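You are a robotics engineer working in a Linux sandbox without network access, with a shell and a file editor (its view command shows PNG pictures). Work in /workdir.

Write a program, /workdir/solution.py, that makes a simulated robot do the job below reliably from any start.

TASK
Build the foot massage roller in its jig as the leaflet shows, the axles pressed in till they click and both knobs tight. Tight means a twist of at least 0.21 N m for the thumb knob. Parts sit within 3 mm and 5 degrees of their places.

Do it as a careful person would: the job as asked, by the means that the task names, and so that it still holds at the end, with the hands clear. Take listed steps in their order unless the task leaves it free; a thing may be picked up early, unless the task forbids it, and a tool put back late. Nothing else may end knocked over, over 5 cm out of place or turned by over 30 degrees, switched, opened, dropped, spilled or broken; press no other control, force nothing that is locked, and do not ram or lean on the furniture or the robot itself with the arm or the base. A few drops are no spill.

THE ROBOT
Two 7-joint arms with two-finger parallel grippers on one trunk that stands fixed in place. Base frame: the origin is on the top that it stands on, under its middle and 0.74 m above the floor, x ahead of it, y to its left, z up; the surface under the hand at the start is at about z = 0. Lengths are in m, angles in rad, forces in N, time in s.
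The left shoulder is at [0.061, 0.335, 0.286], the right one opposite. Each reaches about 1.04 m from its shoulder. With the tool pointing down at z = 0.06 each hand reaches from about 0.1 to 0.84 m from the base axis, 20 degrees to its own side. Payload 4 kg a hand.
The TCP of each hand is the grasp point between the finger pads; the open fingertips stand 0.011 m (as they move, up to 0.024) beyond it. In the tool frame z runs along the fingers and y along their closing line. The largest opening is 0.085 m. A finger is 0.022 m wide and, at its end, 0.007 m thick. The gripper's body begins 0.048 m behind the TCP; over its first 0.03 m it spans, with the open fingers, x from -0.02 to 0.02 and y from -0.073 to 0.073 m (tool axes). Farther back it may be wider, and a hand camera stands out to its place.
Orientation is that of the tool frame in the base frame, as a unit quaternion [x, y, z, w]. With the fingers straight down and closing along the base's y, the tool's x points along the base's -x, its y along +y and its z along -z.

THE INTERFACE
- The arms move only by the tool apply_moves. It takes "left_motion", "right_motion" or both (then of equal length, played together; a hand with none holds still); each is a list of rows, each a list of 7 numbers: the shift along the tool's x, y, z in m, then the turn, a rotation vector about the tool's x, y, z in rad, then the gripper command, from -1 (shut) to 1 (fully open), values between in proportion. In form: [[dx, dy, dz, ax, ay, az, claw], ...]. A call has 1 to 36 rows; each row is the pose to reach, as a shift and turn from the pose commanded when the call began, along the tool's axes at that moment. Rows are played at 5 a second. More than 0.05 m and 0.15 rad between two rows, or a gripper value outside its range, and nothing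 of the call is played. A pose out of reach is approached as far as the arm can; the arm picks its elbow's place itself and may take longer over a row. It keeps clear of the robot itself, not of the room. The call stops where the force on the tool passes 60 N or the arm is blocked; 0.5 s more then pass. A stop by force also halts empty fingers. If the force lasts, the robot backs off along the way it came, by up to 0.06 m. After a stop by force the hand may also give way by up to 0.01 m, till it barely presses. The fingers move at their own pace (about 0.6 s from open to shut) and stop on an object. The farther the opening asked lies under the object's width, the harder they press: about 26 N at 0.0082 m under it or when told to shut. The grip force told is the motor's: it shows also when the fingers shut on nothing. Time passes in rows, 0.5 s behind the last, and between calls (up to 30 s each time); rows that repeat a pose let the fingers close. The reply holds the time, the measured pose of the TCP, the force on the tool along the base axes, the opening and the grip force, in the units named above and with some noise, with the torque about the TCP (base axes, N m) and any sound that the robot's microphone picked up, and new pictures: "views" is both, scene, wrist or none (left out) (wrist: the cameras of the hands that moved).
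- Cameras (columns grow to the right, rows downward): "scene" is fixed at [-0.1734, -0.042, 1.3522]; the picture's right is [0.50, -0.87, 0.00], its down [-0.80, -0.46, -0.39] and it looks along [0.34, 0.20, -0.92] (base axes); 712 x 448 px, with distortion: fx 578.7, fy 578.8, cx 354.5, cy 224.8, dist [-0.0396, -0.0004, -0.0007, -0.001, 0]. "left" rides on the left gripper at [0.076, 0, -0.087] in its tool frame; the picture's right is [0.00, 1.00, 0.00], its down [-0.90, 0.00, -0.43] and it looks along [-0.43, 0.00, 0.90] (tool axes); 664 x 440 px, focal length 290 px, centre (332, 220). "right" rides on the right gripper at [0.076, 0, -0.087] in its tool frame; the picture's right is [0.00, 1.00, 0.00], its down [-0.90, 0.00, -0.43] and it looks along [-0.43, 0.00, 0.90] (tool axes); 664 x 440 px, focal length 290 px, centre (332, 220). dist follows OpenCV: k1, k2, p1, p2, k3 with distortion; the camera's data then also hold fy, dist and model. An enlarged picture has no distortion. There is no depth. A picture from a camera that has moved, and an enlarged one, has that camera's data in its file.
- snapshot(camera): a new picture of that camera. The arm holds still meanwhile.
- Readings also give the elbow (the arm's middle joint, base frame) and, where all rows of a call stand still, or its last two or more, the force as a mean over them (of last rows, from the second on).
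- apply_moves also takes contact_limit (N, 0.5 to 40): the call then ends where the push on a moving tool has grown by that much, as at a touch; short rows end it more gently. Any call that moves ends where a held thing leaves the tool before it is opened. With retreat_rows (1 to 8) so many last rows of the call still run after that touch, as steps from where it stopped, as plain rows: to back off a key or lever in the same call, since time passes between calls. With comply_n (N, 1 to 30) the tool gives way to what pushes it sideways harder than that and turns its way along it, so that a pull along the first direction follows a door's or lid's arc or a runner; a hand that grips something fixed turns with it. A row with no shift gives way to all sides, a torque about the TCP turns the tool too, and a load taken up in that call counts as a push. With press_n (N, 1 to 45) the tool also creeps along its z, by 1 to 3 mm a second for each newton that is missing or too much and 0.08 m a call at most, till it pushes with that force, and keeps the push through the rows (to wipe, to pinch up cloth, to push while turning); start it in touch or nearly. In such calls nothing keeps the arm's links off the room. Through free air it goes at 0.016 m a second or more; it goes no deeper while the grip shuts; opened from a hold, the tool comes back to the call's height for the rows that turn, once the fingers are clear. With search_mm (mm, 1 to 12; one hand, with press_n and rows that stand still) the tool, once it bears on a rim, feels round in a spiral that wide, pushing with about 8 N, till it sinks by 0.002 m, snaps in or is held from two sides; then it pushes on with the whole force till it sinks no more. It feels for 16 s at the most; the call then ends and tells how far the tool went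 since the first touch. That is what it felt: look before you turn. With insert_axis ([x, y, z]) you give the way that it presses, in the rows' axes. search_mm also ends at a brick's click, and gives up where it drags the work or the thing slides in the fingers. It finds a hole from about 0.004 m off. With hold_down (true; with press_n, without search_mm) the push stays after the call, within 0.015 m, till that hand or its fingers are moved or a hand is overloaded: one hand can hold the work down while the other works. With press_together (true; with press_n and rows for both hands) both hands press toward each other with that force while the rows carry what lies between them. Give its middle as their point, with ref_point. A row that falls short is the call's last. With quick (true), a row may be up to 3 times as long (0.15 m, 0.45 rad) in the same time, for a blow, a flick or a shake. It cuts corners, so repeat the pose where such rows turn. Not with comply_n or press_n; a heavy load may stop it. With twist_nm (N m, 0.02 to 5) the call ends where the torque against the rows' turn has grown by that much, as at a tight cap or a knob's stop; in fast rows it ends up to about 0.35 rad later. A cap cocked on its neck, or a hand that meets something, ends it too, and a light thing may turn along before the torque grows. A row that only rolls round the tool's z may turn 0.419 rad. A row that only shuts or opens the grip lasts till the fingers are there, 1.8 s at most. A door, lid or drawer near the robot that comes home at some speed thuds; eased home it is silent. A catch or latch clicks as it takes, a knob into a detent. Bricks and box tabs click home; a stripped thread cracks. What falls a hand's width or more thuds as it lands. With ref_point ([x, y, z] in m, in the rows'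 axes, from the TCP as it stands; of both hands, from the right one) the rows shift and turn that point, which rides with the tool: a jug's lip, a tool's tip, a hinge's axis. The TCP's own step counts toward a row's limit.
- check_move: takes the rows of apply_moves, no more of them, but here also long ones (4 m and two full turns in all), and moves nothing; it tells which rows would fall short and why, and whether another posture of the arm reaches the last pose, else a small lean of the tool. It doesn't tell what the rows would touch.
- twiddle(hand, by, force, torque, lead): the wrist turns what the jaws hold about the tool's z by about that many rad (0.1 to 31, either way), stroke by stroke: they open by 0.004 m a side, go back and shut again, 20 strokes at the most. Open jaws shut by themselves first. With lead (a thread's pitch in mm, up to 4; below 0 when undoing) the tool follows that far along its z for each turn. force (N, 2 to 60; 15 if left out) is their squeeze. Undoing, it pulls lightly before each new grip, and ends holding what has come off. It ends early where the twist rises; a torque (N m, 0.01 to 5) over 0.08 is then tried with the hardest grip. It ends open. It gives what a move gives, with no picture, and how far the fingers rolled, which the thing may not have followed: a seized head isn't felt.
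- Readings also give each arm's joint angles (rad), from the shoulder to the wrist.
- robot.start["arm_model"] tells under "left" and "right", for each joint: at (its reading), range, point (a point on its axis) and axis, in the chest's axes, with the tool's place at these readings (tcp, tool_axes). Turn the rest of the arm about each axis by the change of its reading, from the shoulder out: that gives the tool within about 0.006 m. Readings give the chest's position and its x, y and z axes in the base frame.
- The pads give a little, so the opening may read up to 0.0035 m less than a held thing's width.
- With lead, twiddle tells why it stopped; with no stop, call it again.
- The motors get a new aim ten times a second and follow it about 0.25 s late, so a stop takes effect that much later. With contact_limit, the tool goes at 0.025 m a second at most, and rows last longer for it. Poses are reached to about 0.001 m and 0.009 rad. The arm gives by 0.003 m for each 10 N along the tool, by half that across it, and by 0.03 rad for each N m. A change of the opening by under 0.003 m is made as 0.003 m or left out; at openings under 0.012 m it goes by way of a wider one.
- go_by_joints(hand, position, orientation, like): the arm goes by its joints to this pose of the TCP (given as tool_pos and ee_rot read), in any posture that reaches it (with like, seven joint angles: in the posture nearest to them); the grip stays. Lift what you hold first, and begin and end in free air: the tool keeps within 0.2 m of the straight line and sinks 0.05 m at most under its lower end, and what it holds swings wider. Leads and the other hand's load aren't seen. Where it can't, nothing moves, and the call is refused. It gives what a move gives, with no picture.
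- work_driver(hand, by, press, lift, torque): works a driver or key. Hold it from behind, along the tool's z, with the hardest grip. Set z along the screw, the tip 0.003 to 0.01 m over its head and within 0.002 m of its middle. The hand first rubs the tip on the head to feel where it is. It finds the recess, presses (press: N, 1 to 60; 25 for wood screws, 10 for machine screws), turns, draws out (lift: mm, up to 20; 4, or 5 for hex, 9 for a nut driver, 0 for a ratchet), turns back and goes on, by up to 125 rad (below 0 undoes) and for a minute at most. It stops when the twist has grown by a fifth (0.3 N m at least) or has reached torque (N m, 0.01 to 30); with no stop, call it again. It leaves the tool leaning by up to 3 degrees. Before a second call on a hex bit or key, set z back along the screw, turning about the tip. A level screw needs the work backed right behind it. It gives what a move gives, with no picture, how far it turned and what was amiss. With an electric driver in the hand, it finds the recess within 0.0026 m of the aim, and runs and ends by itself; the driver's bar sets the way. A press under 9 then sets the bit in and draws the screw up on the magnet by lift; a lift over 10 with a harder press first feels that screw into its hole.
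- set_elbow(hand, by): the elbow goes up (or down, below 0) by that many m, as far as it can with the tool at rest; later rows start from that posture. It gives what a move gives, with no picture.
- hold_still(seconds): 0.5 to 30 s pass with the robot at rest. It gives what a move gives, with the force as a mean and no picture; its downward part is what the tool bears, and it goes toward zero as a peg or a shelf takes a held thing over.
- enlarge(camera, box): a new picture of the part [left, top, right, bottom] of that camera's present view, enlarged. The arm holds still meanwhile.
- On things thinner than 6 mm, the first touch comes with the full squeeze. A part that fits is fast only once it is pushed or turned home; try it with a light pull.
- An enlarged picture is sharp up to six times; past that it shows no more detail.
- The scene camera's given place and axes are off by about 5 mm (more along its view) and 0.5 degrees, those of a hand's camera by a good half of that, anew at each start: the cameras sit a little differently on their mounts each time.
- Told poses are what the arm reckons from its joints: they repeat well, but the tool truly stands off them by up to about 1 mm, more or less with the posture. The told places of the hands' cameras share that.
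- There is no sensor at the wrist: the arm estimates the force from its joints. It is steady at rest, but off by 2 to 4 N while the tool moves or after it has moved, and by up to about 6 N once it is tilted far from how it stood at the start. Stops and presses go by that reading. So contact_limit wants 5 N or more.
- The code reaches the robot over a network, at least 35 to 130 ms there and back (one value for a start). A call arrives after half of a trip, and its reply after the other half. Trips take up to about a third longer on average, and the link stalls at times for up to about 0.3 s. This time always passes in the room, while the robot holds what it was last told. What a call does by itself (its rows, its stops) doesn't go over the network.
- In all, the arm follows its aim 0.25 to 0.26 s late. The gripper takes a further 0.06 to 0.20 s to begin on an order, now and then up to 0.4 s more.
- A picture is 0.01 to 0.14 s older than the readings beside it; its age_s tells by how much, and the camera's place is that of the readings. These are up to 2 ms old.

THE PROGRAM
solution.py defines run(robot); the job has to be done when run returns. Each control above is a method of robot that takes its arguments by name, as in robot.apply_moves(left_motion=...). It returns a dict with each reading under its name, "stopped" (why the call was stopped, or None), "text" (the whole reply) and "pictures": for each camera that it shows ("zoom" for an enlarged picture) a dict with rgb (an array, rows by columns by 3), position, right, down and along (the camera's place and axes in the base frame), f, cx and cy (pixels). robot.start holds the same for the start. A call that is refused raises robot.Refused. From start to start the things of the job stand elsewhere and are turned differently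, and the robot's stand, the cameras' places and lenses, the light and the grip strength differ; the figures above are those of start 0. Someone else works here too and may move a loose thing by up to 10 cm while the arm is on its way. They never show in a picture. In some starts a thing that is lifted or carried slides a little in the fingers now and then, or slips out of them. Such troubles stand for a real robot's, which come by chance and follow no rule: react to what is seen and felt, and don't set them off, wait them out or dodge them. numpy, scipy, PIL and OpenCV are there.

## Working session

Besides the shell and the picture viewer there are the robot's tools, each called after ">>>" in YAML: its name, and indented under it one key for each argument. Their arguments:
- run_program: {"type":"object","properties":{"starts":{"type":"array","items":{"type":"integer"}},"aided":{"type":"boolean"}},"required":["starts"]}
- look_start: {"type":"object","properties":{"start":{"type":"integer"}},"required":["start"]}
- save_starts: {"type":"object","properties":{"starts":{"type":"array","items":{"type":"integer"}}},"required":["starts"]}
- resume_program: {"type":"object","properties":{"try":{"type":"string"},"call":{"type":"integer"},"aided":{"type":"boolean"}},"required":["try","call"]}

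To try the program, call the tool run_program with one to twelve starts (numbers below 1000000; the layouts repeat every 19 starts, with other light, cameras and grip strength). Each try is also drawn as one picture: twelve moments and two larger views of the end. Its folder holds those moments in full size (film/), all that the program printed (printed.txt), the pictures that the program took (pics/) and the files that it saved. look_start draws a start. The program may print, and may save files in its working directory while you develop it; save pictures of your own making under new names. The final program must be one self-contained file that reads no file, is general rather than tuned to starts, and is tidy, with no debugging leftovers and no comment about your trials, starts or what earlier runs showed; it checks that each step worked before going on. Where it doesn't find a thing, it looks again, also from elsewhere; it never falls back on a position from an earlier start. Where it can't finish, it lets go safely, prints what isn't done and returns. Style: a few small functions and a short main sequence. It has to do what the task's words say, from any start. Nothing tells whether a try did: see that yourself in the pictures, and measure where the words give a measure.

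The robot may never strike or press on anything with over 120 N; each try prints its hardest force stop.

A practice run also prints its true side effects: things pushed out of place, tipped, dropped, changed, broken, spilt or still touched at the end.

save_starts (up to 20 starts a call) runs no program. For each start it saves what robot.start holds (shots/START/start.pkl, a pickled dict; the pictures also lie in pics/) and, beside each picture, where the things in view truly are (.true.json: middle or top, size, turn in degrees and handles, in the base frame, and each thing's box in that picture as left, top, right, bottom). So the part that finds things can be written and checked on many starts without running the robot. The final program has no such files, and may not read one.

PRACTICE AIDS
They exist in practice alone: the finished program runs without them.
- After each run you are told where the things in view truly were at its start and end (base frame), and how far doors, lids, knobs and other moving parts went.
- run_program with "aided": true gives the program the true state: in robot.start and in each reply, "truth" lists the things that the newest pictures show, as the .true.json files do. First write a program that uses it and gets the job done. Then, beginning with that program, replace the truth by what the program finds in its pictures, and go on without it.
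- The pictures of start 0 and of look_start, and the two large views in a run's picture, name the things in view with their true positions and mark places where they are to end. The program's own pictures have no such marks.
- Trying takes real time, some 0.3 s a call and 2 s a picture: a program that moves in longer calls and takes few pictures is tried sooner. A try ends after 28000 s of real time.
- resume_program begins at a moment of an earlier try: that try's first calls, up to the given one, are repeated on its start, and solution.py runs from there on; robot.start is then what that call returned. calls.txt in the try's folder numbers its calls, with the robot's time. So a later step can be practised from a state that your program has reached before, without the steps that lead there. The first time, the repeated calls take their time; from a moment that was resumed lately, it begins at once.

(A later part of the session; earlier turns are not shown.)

```bash
cd /workdir && ls && wc -l src/*.py && cat mk.sh && cat src/a_geom.py src/b_see.py
```

```text
dev
keep
mk.sh
old
pics
runs
shots
solution.py
src
start0
  175 src/a_geom.py
  308 src/b_see.py
  174 src/c_hand.py
  122 src/d_plan.py
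  356 src/e_job.py
 1135 total
cd /workdir; if [ "$1" = final ]; then cat src/*.py > solution.py; else cat src/*.py dev/log.py $1 > solution.py; fi; python -c "import solution"
"""Build the foot massage roller in its jig.

Each hand first measures the jig with its own camera. From then on all places are in the jig's frame: the origin is
on the table under the middle of the base panel, y runs along that panel and z is up. Lengths are in m.
"""
from contextlib import suppress
from dataclasses import dataclass, replace
from itertools import product

import cv2
import numpy as np
from numpy.linalg import norm
from scipy import ndimage
from scipy.optimize import least_squares
from scipy.spatial.transform import Rotation as Rot

UP = np.array([0.0, 0.0, 1.0])

# The kit
BOARD_TOP, BASE_TOP, PANEL_REST, ROD_TOP = 0.014, 0.030, 0.042, 0.166
AXLE_HOLES = np.array([[0.011, y, 0] for y in (0.046, 0, -0.046)])
ROD_HOLES = np.array([[-0.004, y, 0] for y in (0.094, -0.094)])
PANEL_HOLES = np.vstack([AXLE_HOLES, ROD_HOLES])
AXLE_TOP, COLLAR_TOP = 0.151, 0.033
BOARD_COLOUR, PALE_COLOUR = np.array([[0.86, 1, 1.08], [1.17, 1, 0.69]])
PITCH = 1.25  # of the rods' thread, in mm
TWISTS = [0.38] * 4 + [0.3] * 4  # asked of a knob in turn, in N m; a weak grip slides round it before the higher one

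# What stands fast, as upright blocks: x, y, half sizes along x and y, radius added to them, top
FLOORS = [(0, 0, 9, 9, 0, 0), (0.085, 0, 0.155, 0.42, 0, BOARD_TOP)]
HOLDERS = ([(0, 0, 0.04, 0.096, 0, 0.026), (0, 0, 0.015, 0.127, 0, 0.026), (0.055, -0.265, 0.018, 0.088, 0, 0.03)]  # jig, rack
           + [(0.145, y, 0.036, 0.005, 0, 0.026) for y in (-0.071, 0.071)])  # the loose panel's rests
RODS = [(x, y, 0, 0, 0.004, ROD_TOP) for x, y, _ in ROD_HOLES]
PEGS = ([(0.14, y, 0, 0, 0.004, 0.03) for y in (-0.22, -0.3)]
        + [(x, 0.176 + 0.068 * k, 0, 0, 0.004, 0.025) for x in (-0.03, 0.05, 0.13) for k in range(4)])
LEAFLET = [(0.455 + 0.03 * max(k - 1, 0), 0, 0.2, 0.26, 0, 0.075 * k) for k in range(5)]

# The robot
EYE = np.array([0.076, 0, -0.087])
BURNT = 248  # a pixel this red is burnt out: only its blue still tells wood from ground
FINGERTIP, WRIST, UPPER_ARM, FOREARM = 0.024, 0.31, 0.42, 0.314
SLIDE = 0.009  # how much lower a part may hang that has slid in the fingers
CLEAR = 0.21  # a TCP at this height passes over everything on the board
PLAYS = 0.016, 0.006  # by how much the fingers open wider than a part: as a rule, and where there is no room
HEADINGS = np.arange(24) * np.pi / 12
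LEANS = np.radians([0] + [side * lean for lean in (8, 16, 24, 33, 45, 58, 74, 90, 106, 122, 135, 148) for side in (1, -1)])


class Stuck(Exception):
    """The job cannot go on."""


@dataclass(eq=False)
class Shape:
    """A kind of part. Heights run along its axis from its middle; an axle's middle is that of its collar."""
    name: str
    foot: float
    top: float
    width: float
    hold: float  # the height at which the fingers take it
    rings: list  # (height, radius) of the circles whose hull is its wooden or brass outline


def mirrored(*rings):
    return [(side * height, radius) for height, radius in rings for side in (1, -1)]


STUDDED = Shape("studded roller", 0.0177, 0.0177, 0.036, 0, mirrored((0.0177, 0.0138), (0.0144, 0.0168), (0.0094, 0.0182)))
RIBBED = Shape("ribbed roller", 0.0133, 0.0133, 0.036, 0, mirrored((0.0133, 0.0135), (0.0085, 0.018)))
KNOB = Shape("knob", 0.011, 0.011, 0.03, 0, [(0.0073, 0.0134), (0.002, 0.0144), (-0.0113, 0.0142)])
SLEEVE = Shape("sleeve", 0.055, 0.055, 0.02, 0.03, mirrored((0.055, 0.0095)))
AXLE = Shape("axle", 0.0125, 0.1195, 0.01, 0.062, mirrored((0.0012, 0.008)))
PANEL = Shape("panel", 0.008, 0.008, 0.052, -0.001, [])
ROLLERS, REVERSIBLE = (STUDDED, RIBBED), (STUDDED, RIBBED, SLEEVE)
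PANEL_LENGTH, SHAFT = 0.226, [(-0.0125, 0.004), (0.118, 0.004)]


@dataclass(eq=False)
class Part:
    shape: Shape
    middle: np.ndarray
    frame: Rot = Rot.identity()
    pale: bool = False
    fall: float = 0.0  # how far it still has to go down its post from here

    @property
    def axis(self):
        return self.frame.apply(UP)

    def is_like(self, other):
        return self.shape is other.shape and self.pale == other.pale

    def seated(self):
        return replace(self, middle=self.middle - self.fall * UP, fall=0.0)

    def ends(self):
        return self.middle - self.axis * self.shape.foot, self.middle + self.axis * self.shape.top

    def is_on_jig(self):
        return np.all(abs(np.linspace(*self.ends(), 9)) < [0.045, 0.125, 1], axis=1).any()

    def corners(self):
        x = self.shape.width / 2 + 0.003 * (self.shape is not PANEL)
        y = PANEL_LENGTH / 2 if self.shape is PANEL else x
        return self.middle + self.frame.apply(list(product((-x, x), (-y, y), (-self.shape.foot, self.shape.top))))

    def blocks(self):
        """Upright round blocks, like those of the fixtures, that cover the part."""
        radius, (a, b) = self.shape.width / 2, self.ends()
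        if self.shape is PANEL:
            a, b = b + self.frame.apply([[0, -0.11, 0], [0, 0.11, 0]])
        top, length = max(a[2], b[2]) + norm(self.axis[:2]) * radius, norm((b - a)[:2])
        inset = unit((b - a)[:2]) * min(length / 2, 0.8 * radius)
        return [(*spot, 0, 0, radius, top) for spot in np.linspace(a[:2] + inset, b[:2] - inset, 1 + int(length / radius))]


BASE = Part(PANEL, (BASE_TOP - PANEL.top) * UP, pale=True)


# ---------------------------------------------------------------- geometry

def unit(v):
    return v / np.maximum(norm(v, axis=-1, keepdims=True), 1e-12)


def wrap(angle):
    return (angle + np.pi) % (2 * np.pi) - np.pi


def bearing(v):
    return np.arctan2(v[..., 1], v[..., 0])


def corner(a, b, c):
    """A triangle's angle between its sides a and b."""
    return np.arccos(np.clip((a ** 2 + b ** 2 - c ** 2) / (2 * a * b), -1, 1))


def swing(a, b):
    """The shortest turn that takes direction a to b."""
    c = np.cross(a, b)
    return Rot.from_rotvec(unit(c) * np.arctan2(norm(c), a @ b))


def along(axis):
    """A frame with its z on this axis and its y level."""
    return Rot.from_euler("ZY", [np.arctan2(axis[1], axis[0]), np.arctan2(norm(axis[:2]), axis[2])])


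def tool(heading, lean=0.0):
    """The tool pointing down with its camera toward heading, and the wrist leaning that way."""
    return Rot.from_euler("ZYX", np.stack(np.broadcast_arrays(heading, lean, np.pi), axis=-1))


def at_height(p, z):
    return np.array([p[0], p[1], z])


def lying(shape, floor, heading):
    """A part on its side over this point of a floor. An axle rests on its collar and its tip."""
    axis = laid([0, 0, heading], [1, 0, 0], -0.025 * (shape is AXLE))
    return Part(shape, floor + max(0.475 * shape.width, 0.008) * UP, along(axis))


def box(block):
    """The corners of the box round a block."""
    middle, half = np.array(block[:2]), np.array(block[2:4]) + block[4] + 0.002
    return np.array(list(product(*zip(middle - half, middle + half), (BOARD_TOP, block[5]))))


def laid(pose, points, z):
    """Points of a flat thing that lies at (x, y, yaw) and this height."""
    return Rot.from_euler("z", pose[2]).apply(points) + at_height(pose, z)


# ---------------------------------------------------------------- seeing

class View:
    """A picture of a hand's camera, placed by what that hand knows of its camera's mount and of the jig."""

    def __init__(self, picture, mount, jig=np.zeros(3), gain=None, known=()):
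        self.picture, self.rgb, self.f, self.known = picture, picture["rgb"], picture["f"], known
        axes = np.column_stack([picture[k] for k in ("right", "down", "along")])
        back, sag = Rot.from_euler("z", -jig[2]), at_height(mount[6:], 0)
        self.eye = back.apply(picture["position"] + axes @ mount[:3] + np.cross(UP, sag) * EYE[2] - at_height(jig, 0))
        self.axes = (back * Rot.from_rotvec(sag)).as_matrix() @ axes @ Rot.from_rotvec(mount[3:6]).as_matrix()
        self.middle = np.array([picture["cx"], picture["cy"]]) - 0.5
        self.size = np.array(self.rgb.shape[1::-1])
        if gain is not None:
            self.sort_colours(gain)

    def sort_colours(self, gain):
        """Map the wood or brass and the steel. Seen at a slant, glossy wood looks grey, and needs a wider map."""
        log = np.log(cv2.GaussianBlur((self.rgb * gain).astype(np.float32), (0, 0), 0.8) + 4)
        burnt = self.rgb[..., 0] > BURNT
        log[burnt] = np.log(255 * np.where(self.rgb[burnt, 2:] < 228, PALE_COLOUR, BOARD_COLOUR))
        self.red, yellow = log[..., 0] - log[..., 1], log[..., 1] - log[..., 2]
        self.pale = yellow - 1.4 * self.red
        wood = (self.red > -0.06) & (self.red + yellow > 0.14)
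        grey, dull = (self.red > -0.085) & ~wood, log[..., 1] < np.percentile(log[..., 1], 75) - 0.15
        holder = grey & dull & np.any([self.cover(box(block)) for block in HOLDERS], axis=0)
        self.explained = self.explain(self.filled(wood & (self.pale > 0.03)), (wood | grey) & ~holder)
        self.wood, self.glossy, self.steel = (self.depth_in(mask & ~holder) for mask in (wood, self.red > -0.06, grey))

    def cover(self, corners):
        """The pixels of a box, as far as it lies before the camera."""
        points, blank = np.linspace(corners[:, None], corners, 12), np.zeros(self.size[::-1], np.uint8)
        u = self.pixels(points[self.depth(points) > 0.01]).round().astype(np.int32)
        return cv2.fillConvexPoly(blank, cv2.convexHull(u), 1) if len(u) else blank

    def explain(self, pale, anything):
        """The pixels that have the colour of a rod, the leaflet or a known part that should be there."""
        things = [(box(block), True, False) for block in RODS + LEAFLET[:1]]
        things += [(part.corners(), pale if part.pale else anything, part.shape is PANEL) for part in self.known]
        explained = 0 * pale
        for corners, colour, hides in sorted(things, key=lambda thing: thing[0][:, 2].max()):
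            cover = self.cover(corners)
            explained = explained & ~(cover * hides) | cover & colour
        return cv2.dilate(cv2.medianBlur(explained, 3), np.ones((3, 3)))

    def filled(self, mask):
        mask = cv2.medianBlur(mask.astype(np.uint8), 3)
        _, labels, stats, _ = cv2.connectedComponentsWithStats(1 - mask)
        return mask | (stats[labels, cv2.CC_STAT_AREA] < (0.015 * self.f / self.eye[2]) ** 2)

    def depth_in(self, mask):
        """By how many pixels each pixel lies inside the mask's edge; zero where the picture is explained."""
        mask = self.filled(mask)
        inside, outside = (cv2.distanceTransform(m & ~self.explained, cv2.DIST_L2, 5).clip(0.5, 999) for m in (mask, 1 - mask))
        return cv2.GaussianBlur(inside - outside, (0, 0), 1)

    def depth(self, points):
        return (points - self.eye) @ self.axes[:, 2]

    def pixels(self, points):
        d = (points - self.eye) @ self.axes
        return d[..., :2] / np.maximum(d[..., 2:], 1e-3) * self.f + self.middle

    def on_level(self, pixels, z):
        rays = (pixels - self.middle) / self.f @ self.axes[:, :2].T + self.axes[:, 2]
        return self.eye + rays * (z - self.eye[2]) / np.minimum(rays[..., 2:], -1e-3)

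    def shows(self, points):
        """Whether the points are in the picture and not behind the open fingers."""
        u = self.pixels(points)
        right, down = np.moveaxis((u - self.middle) / self.f, -1, 0)
        return np.all((u > 5) & (u < self.size - 6), axis=-1) & ((down < 0.14) | (abs(right) < 0.28) & (down < 0.55))

    def is_open(self, points):
        """Whether the points are in the picture where nothing known explains it."""
        return self.sample(self.explained, points, "constant") == 0

    def sample(self, image, points, beyond="nearest"):
        u = self.pixels(points)
        return ndimage.map_coordinates(image, [u[..., 1], u[..., 0]], order=1, mode=beyond, cval=1)

    def inside(self, stuff, points):
        """By how many mm the points lie inside the named map."""
        return self.sample(getattr(self, stuff), points) * 1000 * self.depth(points) / self.f


def dark_spots(view):
    """The pixels of what looks like holes in a panel."""
    red = cv2.GaussianBlur(view.rgb[..., 0].astype(np.float32), (0, 0), 0.6) + 1
    k = int(view.f * 0.02 / view.eye[2]) | 1
    around = cv2.morphologyEx(red, cv2.MORPH_CLOSE, cv2.getStructuringElement(cv2.MORPH_ELLIPSE, (k, k)))
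    weight = np.clip((0.8 - red / around) / 0.4, 0, 1)
    labels, n = ndimage.label(ndimage.binary_dilation(weight > 0.5))
    area = ndimage.sum(weight, labels, range(1, n + 1)) / k ** 2
    keep = 1 + np.flatnonzero((area > 0.06) & (area < 0.9))
    return np.array(ndimage.center_of_mass(weight, labels, keep)).reshape(-1, 2)[:, ::-1]


def hole_rows(view, z):
    """The (x, y, yaw) of each panel whose top is at this height, with its number of empty rod holes."""
    points = view.on_level(dark_spots(view), z)
    rows = []
    for a, b in zip(*np.nonzero(abs(norm(points[:, None] - points, axis=2) - 0.092) < 0.007)):
        yaw = bearing(points[a] - points[b]) - np.pi / 2
        pose = at_height((points[a] + points[b]) / 2 - laid([0, 0, yaw], AXLE_HOLES[1], 0), wrap(yaw))
        miss = norm(laid(pose, PANEL_HOLES, z)[:, None] - points, axis=2).min(1)
        between = laid(pose, AXLE_HOLES / 2 - [0.01, 0, 0], z)
        red, blue = (view.sample(view.rgb[..., k], between) for k in (0, 2))
        if miss[1] < 0.002 and np.all(red > np.minimum(1.3 * blue, BURNT)):
            rows.append((pose, np.sum(miss[3:] < 0.008)))
    return sorted(rows, key=lambda row: row[0][0])


def hole_misses(view, spots, holes):
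    d = view.pixels(holes)[:, None] - spots
    return d[range(len(d)), norm(d, axis=2).argmin(1)].ravel()


def fit_holes(misses, x):
    """The x with the least misses in pixels, and their typical size."""
    for scale in (6, 2, 0.5):
        fit = least_squares(misses, x, loss="cauchy", f_scale=scale, x_scale=0.003)
        x = fit.x
    return x, np.percentile(abs(fit.fun), 75)


def fit_mount(views, jig, panel):
    """Fit the camera's mount (shift, turn, the wrist's sag: 8 numbers), the jig (3) and the loose panel (3)."""
    spots = [dark_spots(view) for view in views]

    def misses(x):
        holes = np.vstack([laid(x[8:11], AXLE_HOLES, BASE_TOP), laid(x[11:], PANEL_HOLES, PANEL_REST)])
        seen = [hole_misses(View(view.picture, x[:8]), s, holes) for view, s in zip(views, spots)]
        return np.concatenate([x[:3] * 30, x[3:8] * 20, *seen])

    return fit_holes(misses, np.r_[np.zeros(8), jig, panel])


def outline(rings, middle, axis, eye):
    """Evenly spaced points on the outline of a round thing as seen from eye."""
    height, radius = np.array(rings).T
    ray, turn = unit(middle - eye), np.linspace(0, 2 * np.pi, 33)[:, None]
    side = unit(np.array([-ray[2], 0, ray[0]]))
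    normals = np.cos(turn) * side + np.sin(turn) * np.cross(ray, side) - ray * radius.max() / norm(middle - eye)
    across = normals - np.outer(normals @ axis, axis)
    k = np.argmax(np.outer(normals @ axis, height) + np.outer(norm(across, axis=1), radius), axis=1)
    corners = middle + np.outer(height[k], axis) + unit(across) * radius[k, None]
    run = np.r_[0, np.cumsum(norm(np.diff(corners, axis=0), axis=1))]
    return np.column_stack([np.interp(np.arange(96) / 96 * run[-1], run, c) for c in corners.T])


def outlines(views, part, middle, axis):
    """For each view and piece of the part, the map that shows it and its outline. A standing shaft only mirrors the board."""
    pieces = [("glossy" if part.shape is SLEEVE else "wood", part.shape.rings)]
    pieces += [("steel", SHAFT)] if part.shape is AXLE and part.axis[2] < 0.9 else []
    return [(view, stuff, outline(rings, middle, axis, view.eye)) for view in views for stuff, rings in pieces]


def fit_outline(views, part, freedoms=np.eye(6)):
    """Move the part till its outline lies on the edge in the views. A freedom is a shift of its middle and of its axis."""
    start, moves = np.r_[part.middle, part.axis], freedoms * np.repeat([0.001, 0.001 / max(part.shape.top, 0.02)], 3)

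    def misses(x):
        pose = start + x @ moves
        return np.hstack([view.inside(stuff, rim) for view, stuff, rim in outlines(views, part, pose[:3], unit(pose[3:]))])

    x, steps = np.zeros(len(moves)), np.eye(len(moves))
    for scale in (8, 6, 4, 3, 2, 2, 2, 2):
        miss = misses(x)
        slope = np.column_stack([misses(x + 0.3 * step) - miss for step in steps]) / 0.3
        weighted = slope.T / (1 + (miss / scale) ** 2) ** 2
        x -= np.linalg.solve(weighted @ slope + 0.5 * steps, weighted @ miss)
    pose = start + x @ moves
    return replace(part, middle=pose[:3], frame=along(pose[3:]))


def carve(views, centre, stuff, z):
    """A grid at this height round centre, where on it the views agree on something new, and where it is over the table."""
    steps = np.arange(-0.28, 0.28, 0.002)
    grid = centre + np.stack(np.meshgrid(steps, steps, z, indexing="ij"), -1)[:, :, 0]
    sight = np.array([view.shows(grid) & view.is_open(grid) for view in views])
    found = np.array([view.inside(stuff, grid) > -3 for view in views]) & sight
    ground = np.any([view.sample(view.red, grid) < -0.08 for view in views] & sight & ~found, axis=0)
    on_table = (ndimage.uniform_filter(1.0 * ground, 35) > 0.25) | np.all(abs(grid - [0.08, 0, 0]) < [0.12, 0.15, 1], axis=-1)
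    return grid, (found.sum(0) >= np.maximum(2, 0.5 * sight.sum(0))) & ~ground, on_table


def wood_spots(views, centre):
    """The places near centre where something wooden stands out from the table, the low fixtures or the top panel."""
    spots = []
    for z, radius in ((0.019, 0.0055), (0.032, 0.0038), (0.047, 0.0055), (ROD_TOP, 0.0055)):
        grid, solid, on_table = carve(views, centre, "wood", z)
        solid &= (z < ROD_TOP) | np.all(abs(grid) < [PANEL.width / 2, PANEL_LENGTH / 2, 1], axis=-1)
        thick = ndimage.gaussian_filter(ndimage.distance_transform_edt(solid), 1) * 0.002
        for spot in grid[(thick == ndimage.maximum_filter(thick, 11)) & (thick > radius) & on_table]:
            if np.all(abs(spot - centre) < [0.21, 0.17, 1]) and all(norm((spot - other)[:2]) > 0.02 for other in spots):
                spots.append(spot)
    return spots


def fallen_guesses(views, centre, shape):
    """The likeliest places of a sleeve or an axle that lies near centre, each as a list of guesses."""
    stuff, radius = ("steel", 3) if shape is AXLE else ("glossy", 9)
    points = np.vstack([grid[solid & on_table] for grid, solid, on_table in
                        (carve(views, centre, stuff, z) for z in np.arange(0.007, 0.06, 0.0065))])
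    if len(points) < 30:
        return []
    a, b = np.random.default_rng(0).choice(points, (2, 50000))
    a, b = (p[abs(norm(a - b, axis=1) - 0.08) < 0.04] for p in (a, b))
    middles, axes = (a + b) / 2, unit(a - b)
    lines = middles[:, None] + axes[:, None] * np.linspace(-0.05, 0.05, 11)[:, None]
    cost, found = sum(abs(view.inside(stuff, lines) / radius - 1).clip(0, 2).mean(1) for view in views) / len(views), []
    while len(found) < 3 and cost.min(initial=1) < 0.85:
        middle, axis = middles[cost.argmin()], axes[cost.argmin()]
        found.append([Part(shape, middle + way * (shift + (shape.foot - shape.top) / 2), along(way))
                      for shift in (0, -0.015, 0.015) for way in (axis, -axis)])
        cost[norm(middles - middle, axis=1) < 0.05] = 1
    return found


def misfit(views, part, details=True):
    """How badly the part explains the views, in about mm of outline."""
    rims = outlines(views, part, part.middle, part.axis)
    miss = np.array([view.inside(stuff, rim) for view, stuff, rim in rims])
    free = np.array([view.is_open(rim - 0.15 * (rim - rim.mean(0))) for view, _, rim in rims])
    cost, on_edge = np.where(free, abs(miss.clip(-3, 2)), 1).mean(), free & (abs(miss) < 2.5)
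    if not details:
        return cost
    if on_edge.mean() < 0.3 or part.middle[2] < 0:
        return np.inf
    ripple = np.median(abs(miss - ndimage.gaussian_filter1d(miss, 2, mode="wrap"))[on_edge])
    wrong_ripple = max(0.25 * abs(part.axis[2]) - ripple if part.shape is STUDDED else ripple - 0.15, 0)
    return cost + 3 * wrong_ripple + np.mean([wrong_end(view, part) for view in views])


def wrong_end(view, part):
    """From 0 to 1, how much the view speaks against the end that it should see: a roller's bore or some brass."""
    facing = unit(view.eye - part.middle) @ part.axis
    ring = part.frame.apply(tool(HEADINGS).apply([1, 0, 0]))
    end = part.ends()[int(facing > 0)]
    if part.shape is KNOB:
        brass = np.mean(view.sample(view.pale, end + 0.0056 * ring if facing < -0.3 else face(view, part)) > 0.25)
        return 1 - brass if facing < -0.3 else min(4 * brass, 1)
    if part.shape is AXLE:
        return max(0.6 - 2 * np.mean(view.sample(view.pale, part.middle + 0.006 * ring) > 0.25), 0)
    if part.shape in ROLLERS and abs(facing) > 0.5:
        bore, rim = (np.median(view.sample(view.rgb[..., 0], end + radius * ring)) for radius in (0.0035, 0.009))
        return np.clip(3 * (bore / (rim + 1) - 0.7), 0, 1)
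    return 0


def face(view, part):
    """Points that the view sees well inside the part's outline."""
    rim = outline(part.shape.rings, part.middle, part.axis, view.eye)
    return part.middle + (rim - part.middle) * np.resize([0.3, 0.55, 0.8], (len(rim), 1))


def guesses_at(spot):
    axes = [UP, -UP] + [laid([0, 0, turn], [1, 0, 0], 0) for turn in np.arange(8) * np.pi / 4]
    return [Part(AXLE, at_height(spot, BASE_TOP))] + [
        Part(shape, spot + ((shape.foot if axis[2] else shape.width / 2) - 0.011) * UP, along(axis))
        for shape, ways in ((STUDDED, axes[1:6]), (RIBBED, axes[1:6]), (SLEEVE, axes[:1]), (KNOB, axes)) for axis in ways]


def identify(views, guesses):
    """The misfit of the part that best explains these close views, and that part."""
    part = min((fit_outline(views, guess) for guess in guesses), key=lambda fit: misfit(views, fit))
    part = fit_outline(views, part)
    part.pale = part.shape in ROLLERS and np.median([v.sample(v.pale, face(v, part)) for v in views]) > 0.03
    return misfit(views, part), at_rest(part)


def at_rest(part):
    """A part that nearly stands or lies on the table or the board, made to do so exactly."""
    shape, axis = part.shape, -part.axis if part.shape in REVERSIBLE and part.axis[2] < 0 else part.axis
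    if shape is AXLE and axis[2] > 0.9:
        return replace(part, frame=along(UP))
    for floor in (at_height(part.middle, 0), at_height(part.middle, BOARD_TOP)):
        for exact in (Part(shape, floor + shape.foot * UP, along(axis * UP + 0.0)), lying(shape, floor, bearing(axis))):
            if norm(exact.axis - axis) < min(0.17, 0.006 / shape.top) and norm(exact.middle - part.middle) < 0.004:
                return replace(exact, pale=part.pale)
    return replace(part, frame=along(axis))


def find_panel(views):
    """The loose panel, by its five holes, or None."""
    rows = [(z, *row) for view in views for z in (PANEL_REST, BASE_TOP, 2 * PANEL.top) for row in hole_rows(view, z)]
    for z, pose in [(z, pose) for z, pose, rod_holes in rows if rod_holes == 2]:
        seen = [(view, dark_spots(view)) for view in views if view.shows(at_height(pose, z))]

        def misses(x):
            holes = Rot.from_euler("xyz", x[3:]).apply(PANEL_HOLES + PANEL.top * UP) + x[:3]
            return np.concatenate([x[3:5] * 20, *(hole_misses(view, spots, holes) for view, spots in seen)])

        x, miss = fit_holes(misses, np.r_[pose[:2], z - PANEL.top, 0, 0, pose[2]])
        if seen and miss < 0.8 and 0 < x[2] < 0.06:
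            return Part(PANEL, x[:3], Rot.from_euler("xyz", x[3:]), True)
    return None


def find_again(view, part):
    """The part as this view shows it, or None if it is no longer at its place."""
    seen = find_panel([view]) if part.shape is PANEL else fit_outline([view], part, np.eye(6)[:2])
    if seen and norm(seen.middle - part.middle) < 0.007 and (part.shape is PANEL or misfit([view], seen, False) < 1.5):
        return replace(seen, middle=(seen.middle + part.middle) / 2)
    return None
```

```bash
cd /workdir && cat src/c_hand.py src/d_plan.py
```

```text
# ---------------------------------------------------------------- one arm

class Hand:
    def __init__(self, robot, side, known):
        self.robot, self.side, self.sign, self.known = robot, side, 1 if side == "left" else -1, known
        self.mount, self.jig, self.gain, self.width = np.zeros(8), np.zeros(3), None, 0.085
        self.clicks, self.barred = 0, []
        self.read(robot.start)

    def read(self, reply):
        back, origin = Rot.from_euler("z", -self.jig[2]), at_height(self.jig, 0)
        self.reply, self.gap, joints = reply, reply[self.side + "_finger_gap"], reply[self.side + "_joint angles"]
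        self.shoulder, self.other_shoulder = back.apply([[0.06, y * self.sign, 0.286] for y in (0.33, -0.33)] - origin)
        self.pos = back.apply(reply[self.side + "_tool_pos"] - origin)
        self.rot = back * Rot.from_quat(reply[self.side + "_ee_rot"])
        self.twist, self.roll = joints[2], -self.sign * joints[6]
        self.clicks += "snap" in reply["text"] or "click" in reply["text"]
        self.parked = False
        return reply

    def rows(self, poses):
        back, rows, last = self.rot.inv(), [], np.zeros(3)
        for pos, rot in poses:
            turn = (back * rot).as_rotvec()
            last = turn - 2 * np.pi * unit(turn) * (norm(turn - last) > np.pi)
            rows.append(np.r_[back.apply(pos - self.pos), last, self.width / 0.0425 - 1].tolist())
        return {self.side + "_motion": rows}

    def play(self, poses, **options):
        """Go through the poses; False if the move was stopped or fell short."""
        for batch in (poses[k:k + 36] for k in range(0, len(poses), 36)):
            if self.read(self.robot.apply_moves(**self.rows(batch), **options))["stopped"] or norm(self.pos - batch[-1][0]) > 0.02:
                return False
        return True

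    def could_play(self, poses):
        return "fall short" not in self.robot.check_move(**self.rows(poses))["text"]

    def posture(self, pos, rot):
        """With the elbow up: the way from shoulder to wrist, the wrist's bend and its roll."""
        out = pos - WRIST * rot.apply(UP) - self.shoulder
        dip = corner(FOREARM, norm(out, axis=-1, keepdims=True), UPPER_ARM)
        forearm = (rot.inv() * Rot.from_rotvec(unit(np.cross(UP, out)) * dip)).apply(unit(out))
        return out, np.arccos(forearm[..., 2].clip(-1, 1)), bearing(forearm)

    def strain(self, pos, rot):
        """A cost for each pose that passes 20 where the arm is at a limit or was barred before."""
        out, bend, roll = self.posture(pos, rot)
        reach, ahead = norm(out, axis=-1), np.sum(out * unit((pos - self.shoulder) * [1, 1, 0]), axis=-1)
        margins = [reach - 0.245, 0.725 - reach, ahead - 0.1, (2.04 - bend) / 5, (bend - 0.25) / 5, (2.95 - abs(roll)) / 12]
        margins += [norm((p - self.other_shoulder)[..., :2], axis=-1) - room for p, room in ((pos, 0.11), (self.shoulder + out, 0.135))]
        barred = sum((norm(pos - p, axis=-1) < 0.04) * (2 + 20 * ((rot * r.inv()).magnitude() < 0.35)) for p, r in self.barred)
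        return 20 * np.exp(-np.min(margins, axis=0) / 0.008) + 0.2 * abs(roll) + barred

    def polar(self, pos, rot, roll=None):
        """A pose as bearing and distance from the shoulder, height, heading (unwound like the last joint) and lean."""
        lean, out = swing(-UP, rot.apply(UP)), pos - self.shoulder
        wrist, _, usual_roll = self.posture(pos, rot)
        near = bearing(wrist) + (usual_roll if roll is None else roll)
        heading = near + wrap(bearing((lean.inv() * rot).apply([1, 0, 0])) - near)
        return np.r_[bearing(out), norm(out[:2]), pos[2], heading, lean.as_rotvec()]

    def route(self, pos, rot):
        """The way round the shoulder to a pose, kept off the leaflet and rolling the way that the last joint can go."""
        a, b = self.polar(self.pos, self.rot, self.roll), self.polar(pos, rot)
        d, bound = b - a, [max(self.pos[0], pos[0], self.shoulder[0] + 0.3), np.inf, np.inf]
        n = 1 + int(max(norm(d[:3] * [max(a[1], b[1]), 1, 1]) / 0.045, (abs(d[3]) + norm(d[4:])) / 0.14))
        return [(np.minimum(laid([*self.shoulder[:2], v[0]], [v[1], 0, 0], v[2]), bound), Rot.from_rotvec(v[4:]) * tool(v[3]))
                for v in np.linspace(a, b, n + 1)[1:]]

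    def travel(self, pos, rot):
        return self.play(self.route(pos, rot))

    def untwist(self):
        """Bring the elbow back up where the upper arm has wound itself round."""
        if abs(self.twist) > 0.6:
            self.rise(CLEAR + 0.05)
            out, bend, roll = self.posture(self.pos, self.rot)
            like = [-self.sign * bearing(out), np.arccos(unit(out)[2]) - corner(UPPER_ARM, norm(out), FOREARM), 0,
                    np.pi - corner(UPPER_ARM, FOREARM, norm(out)), 0, bend, -self.sign * roll]
            with suppress(self.robot.Refused):
                self.read(self.robot.go_by_joints(hand=self.side, position=self.reply[self.side + "_tool_pos"],
                                                  orientation=self.reply[self.side + "_ee_rot"], like=np.array(like).tolist()))

    def go_empty(self, pos, rot):
        self.rise()
        self.untwist()
        if self.pos[2] < CLEAR - 0.015:
            raise Stuck("an arm cannot rise")
        return self.travel(pos, rot)

    def line(self, pos, rot, step=0.03, **options):
        turn = (self.rot.inv() * rot).as_rotvec()
        n = 1 + int(max(norm(pos - self.pos) / step, norm(turn) / 0.14))
        return self.play([(self.pos + (pos - self.pos) * t, self.rot * Rot.from_rotvec(turn * t))
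                          for t in np.arange(1, n + 1) / n], **options)

    def settle(self, pos, rot, drop=0.0):
        """Correct the pose till the point that far below the TCP stands right."""
        point = rot.inv().apply(-drop * UP)
        for _ in range(5):
            miss = pos + rot.apply(point) - self.pos - self.rot.apply(point)
            if norm(miss * [1, 1, 0.4]) < 0.0006:
                break
            self.line(self.pos + 0.7 * miss, self.rot)

    def grip(self, width):
        self.width = width
        self.play([(self.pos, self.rot)] * 2)

    def sink(self, z):
        self.line(at_height(self.pos, z), self.rot, 0.004, contact_limit=8)

    def press(self, force, rows, **options):
        self.play([(self.pos, self.rot)] * rows, press_n=force, insert_axis=self.rot.inv().apply(-UP).tolist(), **options)

    def holds(self, shape):
        return abs(self.gap - shape.width + 0.001) < 0.004

    def above(self, pos, z):
        """The place over pos at height z, kept off the arm's own base."""
        out = (pos - self.shoulder) * [1, 1, 0]
        return at_height(self.shoulder, z) + unit(out) * np.maximum(norm(out, axis=-1, keepdims=True), 0.15)

    def rise(self, z=CLEAR):
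        return self.pos[2] > z - 0.003 or self.line(self.above(self.pos, z), self.rot)

    def park(self):
        self.go_empty(self.shoulder + [0.2, 0.36 * self.sign, 0.06], tool(self.sign + np.clip(self.roll, -2, 2)))
        self.parked = True

    def look_from(self, eye, target):
        """Bring the camera to eye, or as near as the arm lets it, and take a view of the target."""
        out = eye - self.shoulder
        eye = laid([*self.shoulder[:2], bearing(out)], [np.clip(norm(out[:2]), 0.18, 0.55), 0, 0], eye[2])
        rots = Rot.concatenate([swing(rot.apply([-0.2, 0, 0.98]), unit(target - eye)) * rot for rot in tool(HEADINGS)])
        places = eye - rots.apply(EYE)
        turns = np.array([self.polar(*pose)[3] for pose in zip(places, rots)]) - self.polar(self.pos, self.rot, self.roll)[3]
        k = np.argmin(self.strain(places, rots) + 0.3 * abs(turns))
        self.rise()
        self.width = 0.085
        self.go_empty(places[k], rots[k])
        return self.look()

    def look(self):
        picture = self.robot.snapshot(camera=self.side)["pictures"][self.side]
        return View(picture, self.mount, self.jig, self.gain, self.known())

    def look_closely(self, wide, point, span):
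        """Enlarge the present wide view to about span round the point."""
        share = span * wide.f / wide.depth(point) / wide.size[1]
        half = wide.size / 2 * np.clip(share, 1 / 6, 0.9)
        middle = np.clip(wide.pixels(point), half, wide.size - half)
        reply = self.robot.enlarge(camera=self.side, box=[int(v) for v in (*(middle - half), *(middle + half))])
        return View(reply["pictures"]["zoom"], self.mount, self.jig, self.gain, self.known())

    def calibrate(self, jig, panel):
        """Measure the camera's mount, its colours and the jig from four sides; returns the panel's (x, y, yaw)."""
        out, way, views = at_height((jig + panel) / 2, 0) - self.shoulder, np.copysign(1, self.roll), []
        for roll, z, aside in ((2.4, 0.22, 0), (0.8, 0.32, 0.1), (-0.8, 0.22, 0), (-2.4, 0.32, -0.1)):
            distance = np.clip(norm(out[:2]), 0.25, 0.79 - 0.6 * z)
            self.go_empty(laid([*self.shoulder[:2], bearing(out)], [distance, way * aside, 0], z), tool(bearing(out) + way * roll))
            self.play([(self.pos, self.rot)])
            views.append(self.look())
        x, miss = fit_mount(views, jig, panel)
        if miss > 0.6:
            return None
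        board = laid(x[8:11], np.linspace([0.075, -0.12, 0], [0.075, 0.12, 0], 30), BOARD_TOP)
        blue = np.array([np.median(np.hstack([v.sample(v.rgb[..., k], board[v.shows(board)]) for v in views])) for k in range(3)])
        self.mount, self.jig, self.gain = x[:8], x[8:11], BOARD_COLOUR * blue[1] / blue
        self.read(self.reply)
        return x[11:]


# ---------------------------------------------------------------- planning

def gripper_balls(width):
    """Balls (x, y, z, radius) that fill the gripper at this opening, in the tool's axes."""
    pad = width / 2
    tip = np.sqrt(0.057 ** 2 - (pad - 0.005) ** 2) - 0.0325
    finger = [(0.008, pad + 0.0035, tip - 0.0035, 0.0035), (0.007, pad + 0.005, tip - 0.017, 0.005),
              (0.005, pad + 0.01, tip - 0.033, 0.009), (0.012, pad + 0.005, tip - 0.05, 0.008),
              (0.004, pad + 0.021, tip - 0.052, 0.011), (0.006, 0.058, -0.075, 0.014), (0.008, 0.018, -0.078, 0.02)]
    balls = [(a * x, b * y, z, r) for x, y, z, r in finger for a in (1, -1) for b in (1, -1)]
    return np.array(balls + [(0.08, 0, -0.1, 0.032)] + [(0, 0, -z, 0.047) for z in (0.125, 0.18, 0.24, WRIST)])


def distances(points, blocks):
    """From each point to each block."""
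    off = abs(points[..., None, :2] - blocks[:, :2]) - blocks[:, 2:4]
    aside = norm(np.maximum(off, 0), axis=-1) + np.minimum(off.max(-1), 0) - blocks[:, 4]
    return np.maximum(aside, points[..., None, 2] - blocks[:, 5])


def grasps(part):
    """The tool's poses on a part: places and quaternions, by the way it is held and by turns that keep that hold."""
    shift, lean, heading = np.array(list(product((0, -0.04, 0.04) if part.shape is AXLE else [0], LEANS, HEADINGS))).T
    if part.shape is PANEL:
        shift, lean, heading = np.zeros(2), np.zeros(2), np.array([0.5, -0.5]) * np.pi
    rots = part.frame * tool(heading, lean)
    depth = 0.0165 + 0.0065 * abs(np.sin(2 * lean)) + 0.003 * abs(np.sin(lean)) * (part.shape is AXLE)
    places = part.middle + np.outer(part.shape.hold + shift, part.axis) - rots.apply(UP) * depth[:, None]
    return np.hstack([places, rots.as_quat()]).reshape(-1, 1 if part.shape is PANEL else len(HEADINGS), 7)


def carry_height(shape):
    return CLEAR + shape.foot + shape.hold


def pose_costs(hands, poses, width, height, blocks):
    """The cost of each hand in each pose and at this height over it: infinite if out of reach or without room."""
    flat = poses.reshape(-1, 7)
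    axes, costs = Rot.from_quat(flat[:, 3:]).as_matrix(), np.full((len(hands), len(flat)), np.inf)
    usable = (axes[:, 2, 2] < -0.48) & (abs(axes[:, 2, 1]) < 0.3)
    if usable.any():
        places, axes, balls = flat[usable, :3], axes[usable], gripper_balls(width)
        near = blocks[distances(at_height(places.mean(0), 0), blocks) < 0.15 + blocks[:, 5]]
        room = (distances(places[:, None] + balls[:, :3] @ axes.mT, near) - balls[:, 3:]).min(1)
        tight, rots = 20 * np.exp(-room.clip(-0.01) / 0.0015).sum(1), Rot.from_matrix(axes)
        cost = tight + [np.maximum(hand.strain(places, rots), hand.strain(hand.above(places, height), rots)) for hand in hands]
        costs[:, usable] = np.where(cost < 20, cost, np.inf) + 4 * norm(axes[:, :2, 2], axis=1) + 10 * abs(axes[:, 2, 1])
    return costs.reshape(len(hands), *poses.shape[:2])


def grasp_costs(hands, part, play, blocks):
    return pose_costs(hands, grasps(part), part.shape.width + play, carry_height(part.shape), blocks)


def resting_places(shape, blocks):
    """Free places on the board where a part can be stood or laid to be taken anew."""
    spots = [np.array([x, y, BOARD_TOP]) for x in (0.01, 0.078, 0.14, 0.205) for y in np.arange(-5, 6) * 0.0695]
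    standing = [Part(shape, spot + shape.foot * UP) for spot in spots]
    on_side = [lying(shape, spot - laid([0, 0, turn], [shape.hold, 0, 0], 0), turn) for spot in spots for turn in HEADINGS[::6]]
    places = [] if shape is PANEL else on_side if shape is AXLE else standing + on_side
    return [place for place in places if np.all(abs(np.array(place.ends()) - [0.08, 0, 0]) < [0.15, 0.39, 1])
            and distances(np.linspace(*place.ends(), 5) * [1, 1, 0], blocks[blocks[:, 5] > BOARD_TOP]).min() > shape.width / 2 + 0.014]


@dataclass
class Move:
    """One carry. A grasp is the hold's index and the turn's index into grasps()."""
    hand: Hand
    part: Part
    opening: float
    source: tuple  # (the part by the end that is to be up, grasp)
    target: tuple  # (where it goes, grasp)
    refuge: tuple  # (where it can be put down if it doesn't go in, grasp)


def plan(hands, parts, goal, blocks, play):
    """The first carry of the cheapest way to bring one of the parts to goal (None: to any resting place)."""
    shape = parts[0].shape
    ends = (1, -1) if shape in REVERSIBLE else (1,)
    sources = [(part, part if end > 0 else replace(part, frame=along(-part.axis))) for part in parts for end in ends]
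    nodes = sources + [(None, place) for place in resting_places(shape, blocks(None)) + [goal] * bool(goal)]
    cost = np.array([grasp_costs(hands, place, play if own else 0.008, blocks(own)) for own, place in nodes])
    cost[[place.axis[2] > 0.9 for _, place in nodes], :, len(LEANS):] = np.inf
    if goal and shape is KNOB:
        cost[-1, :, 1:] = np.inf
    best, n, middles = cost.min(-1), len(sources), np.array([place.middle for _, place in nodes])
    both = best[:, None] + best[n:] + 4 + 4 * norm(middles[:, None] - middles[n:], axis=2)[..., None, None]
    step, to_go = both.min((2, 3)), np.array([np.inf if goal and place is not goal else 0 for _, place in nodes[n:]])
    for _ in range(3):
        to_go = np.minimum(to_go, (step[n:] + to_go).min(1, initial=np.inf))
    total = both[:n] + to_go[:, None, None] + [[1.5 * hand.parked] for hand in hands]
    if not np.isfinite(total).any():
        return None
    a, b, hand, hold = np.unravel_index(total.argmin(), total.shape)
    refuges = [k for k in range(n, len(nodes) - 1) if np.isfinite(best[k, hand, hold])]
    c = min(refuges, key=lambda k: best[k, hand, hold] + to_go[k - n], default=a)
    stations = [(nodes[k][1], (hold, cost[k, hand, hold].argmin())) for k in (a, b + n, c)]
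    return Move(hands[hand], nodes[a][0], shape.width + play, *stations)


def drags(hands, part, blocks):
    """Ways to draw a part along under the shut fingertips to where it has more room: cost, hand, first pose, shift."""
    tops, walls = np.array(part.blocks())[:, [0, 1, 5]], blocks[len(FLOORS):]
    tips, heading, lean, lead = map(np.array, zip(*product(tops, HEADINGS[::2], (0, 0.3, -0.3), (0.2, -0.05))))
    rots = tool(heading, lean)
    for shift in tool(HEADINGS[::2]).apply([0.03, 0, 0]):
        places = tips - rots.apply(FINGERTIP * UP) - np.outer(lead, shift)
        poses = np.array([np.hstack([place, rots.as_quat()]) for place in (places, places + shift)])
        moved = replace(part, middle=part.middle + 0.6 * shift)
        cost = pose_costs(hands, poses, 0, CLEAR, blocks).max(1) + 100 * norm(tips - tops.mean(0), axis=1) - 10 * lead
        cost += min(grasp_costs(hands, moved, PLAYS[0], blocks).min(), 30)
        cost -= 500 * distances(tops * [1, 1, 0] + 0.6 * shift, walls).min(1).clip(-1, 0.05).mean()
        hand, k = np.unravel_index(cost.argmin(), cost.shape)
        if np.isfinite(cost[hand, k]):
            yield cost[hand, k], hands[hand], poses[0, k], shift


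def tool_pose(part, grasp):
    pose = grasps(part)[grasp]
    return pose[:3], Rot.from_quat(pose[3:])
```

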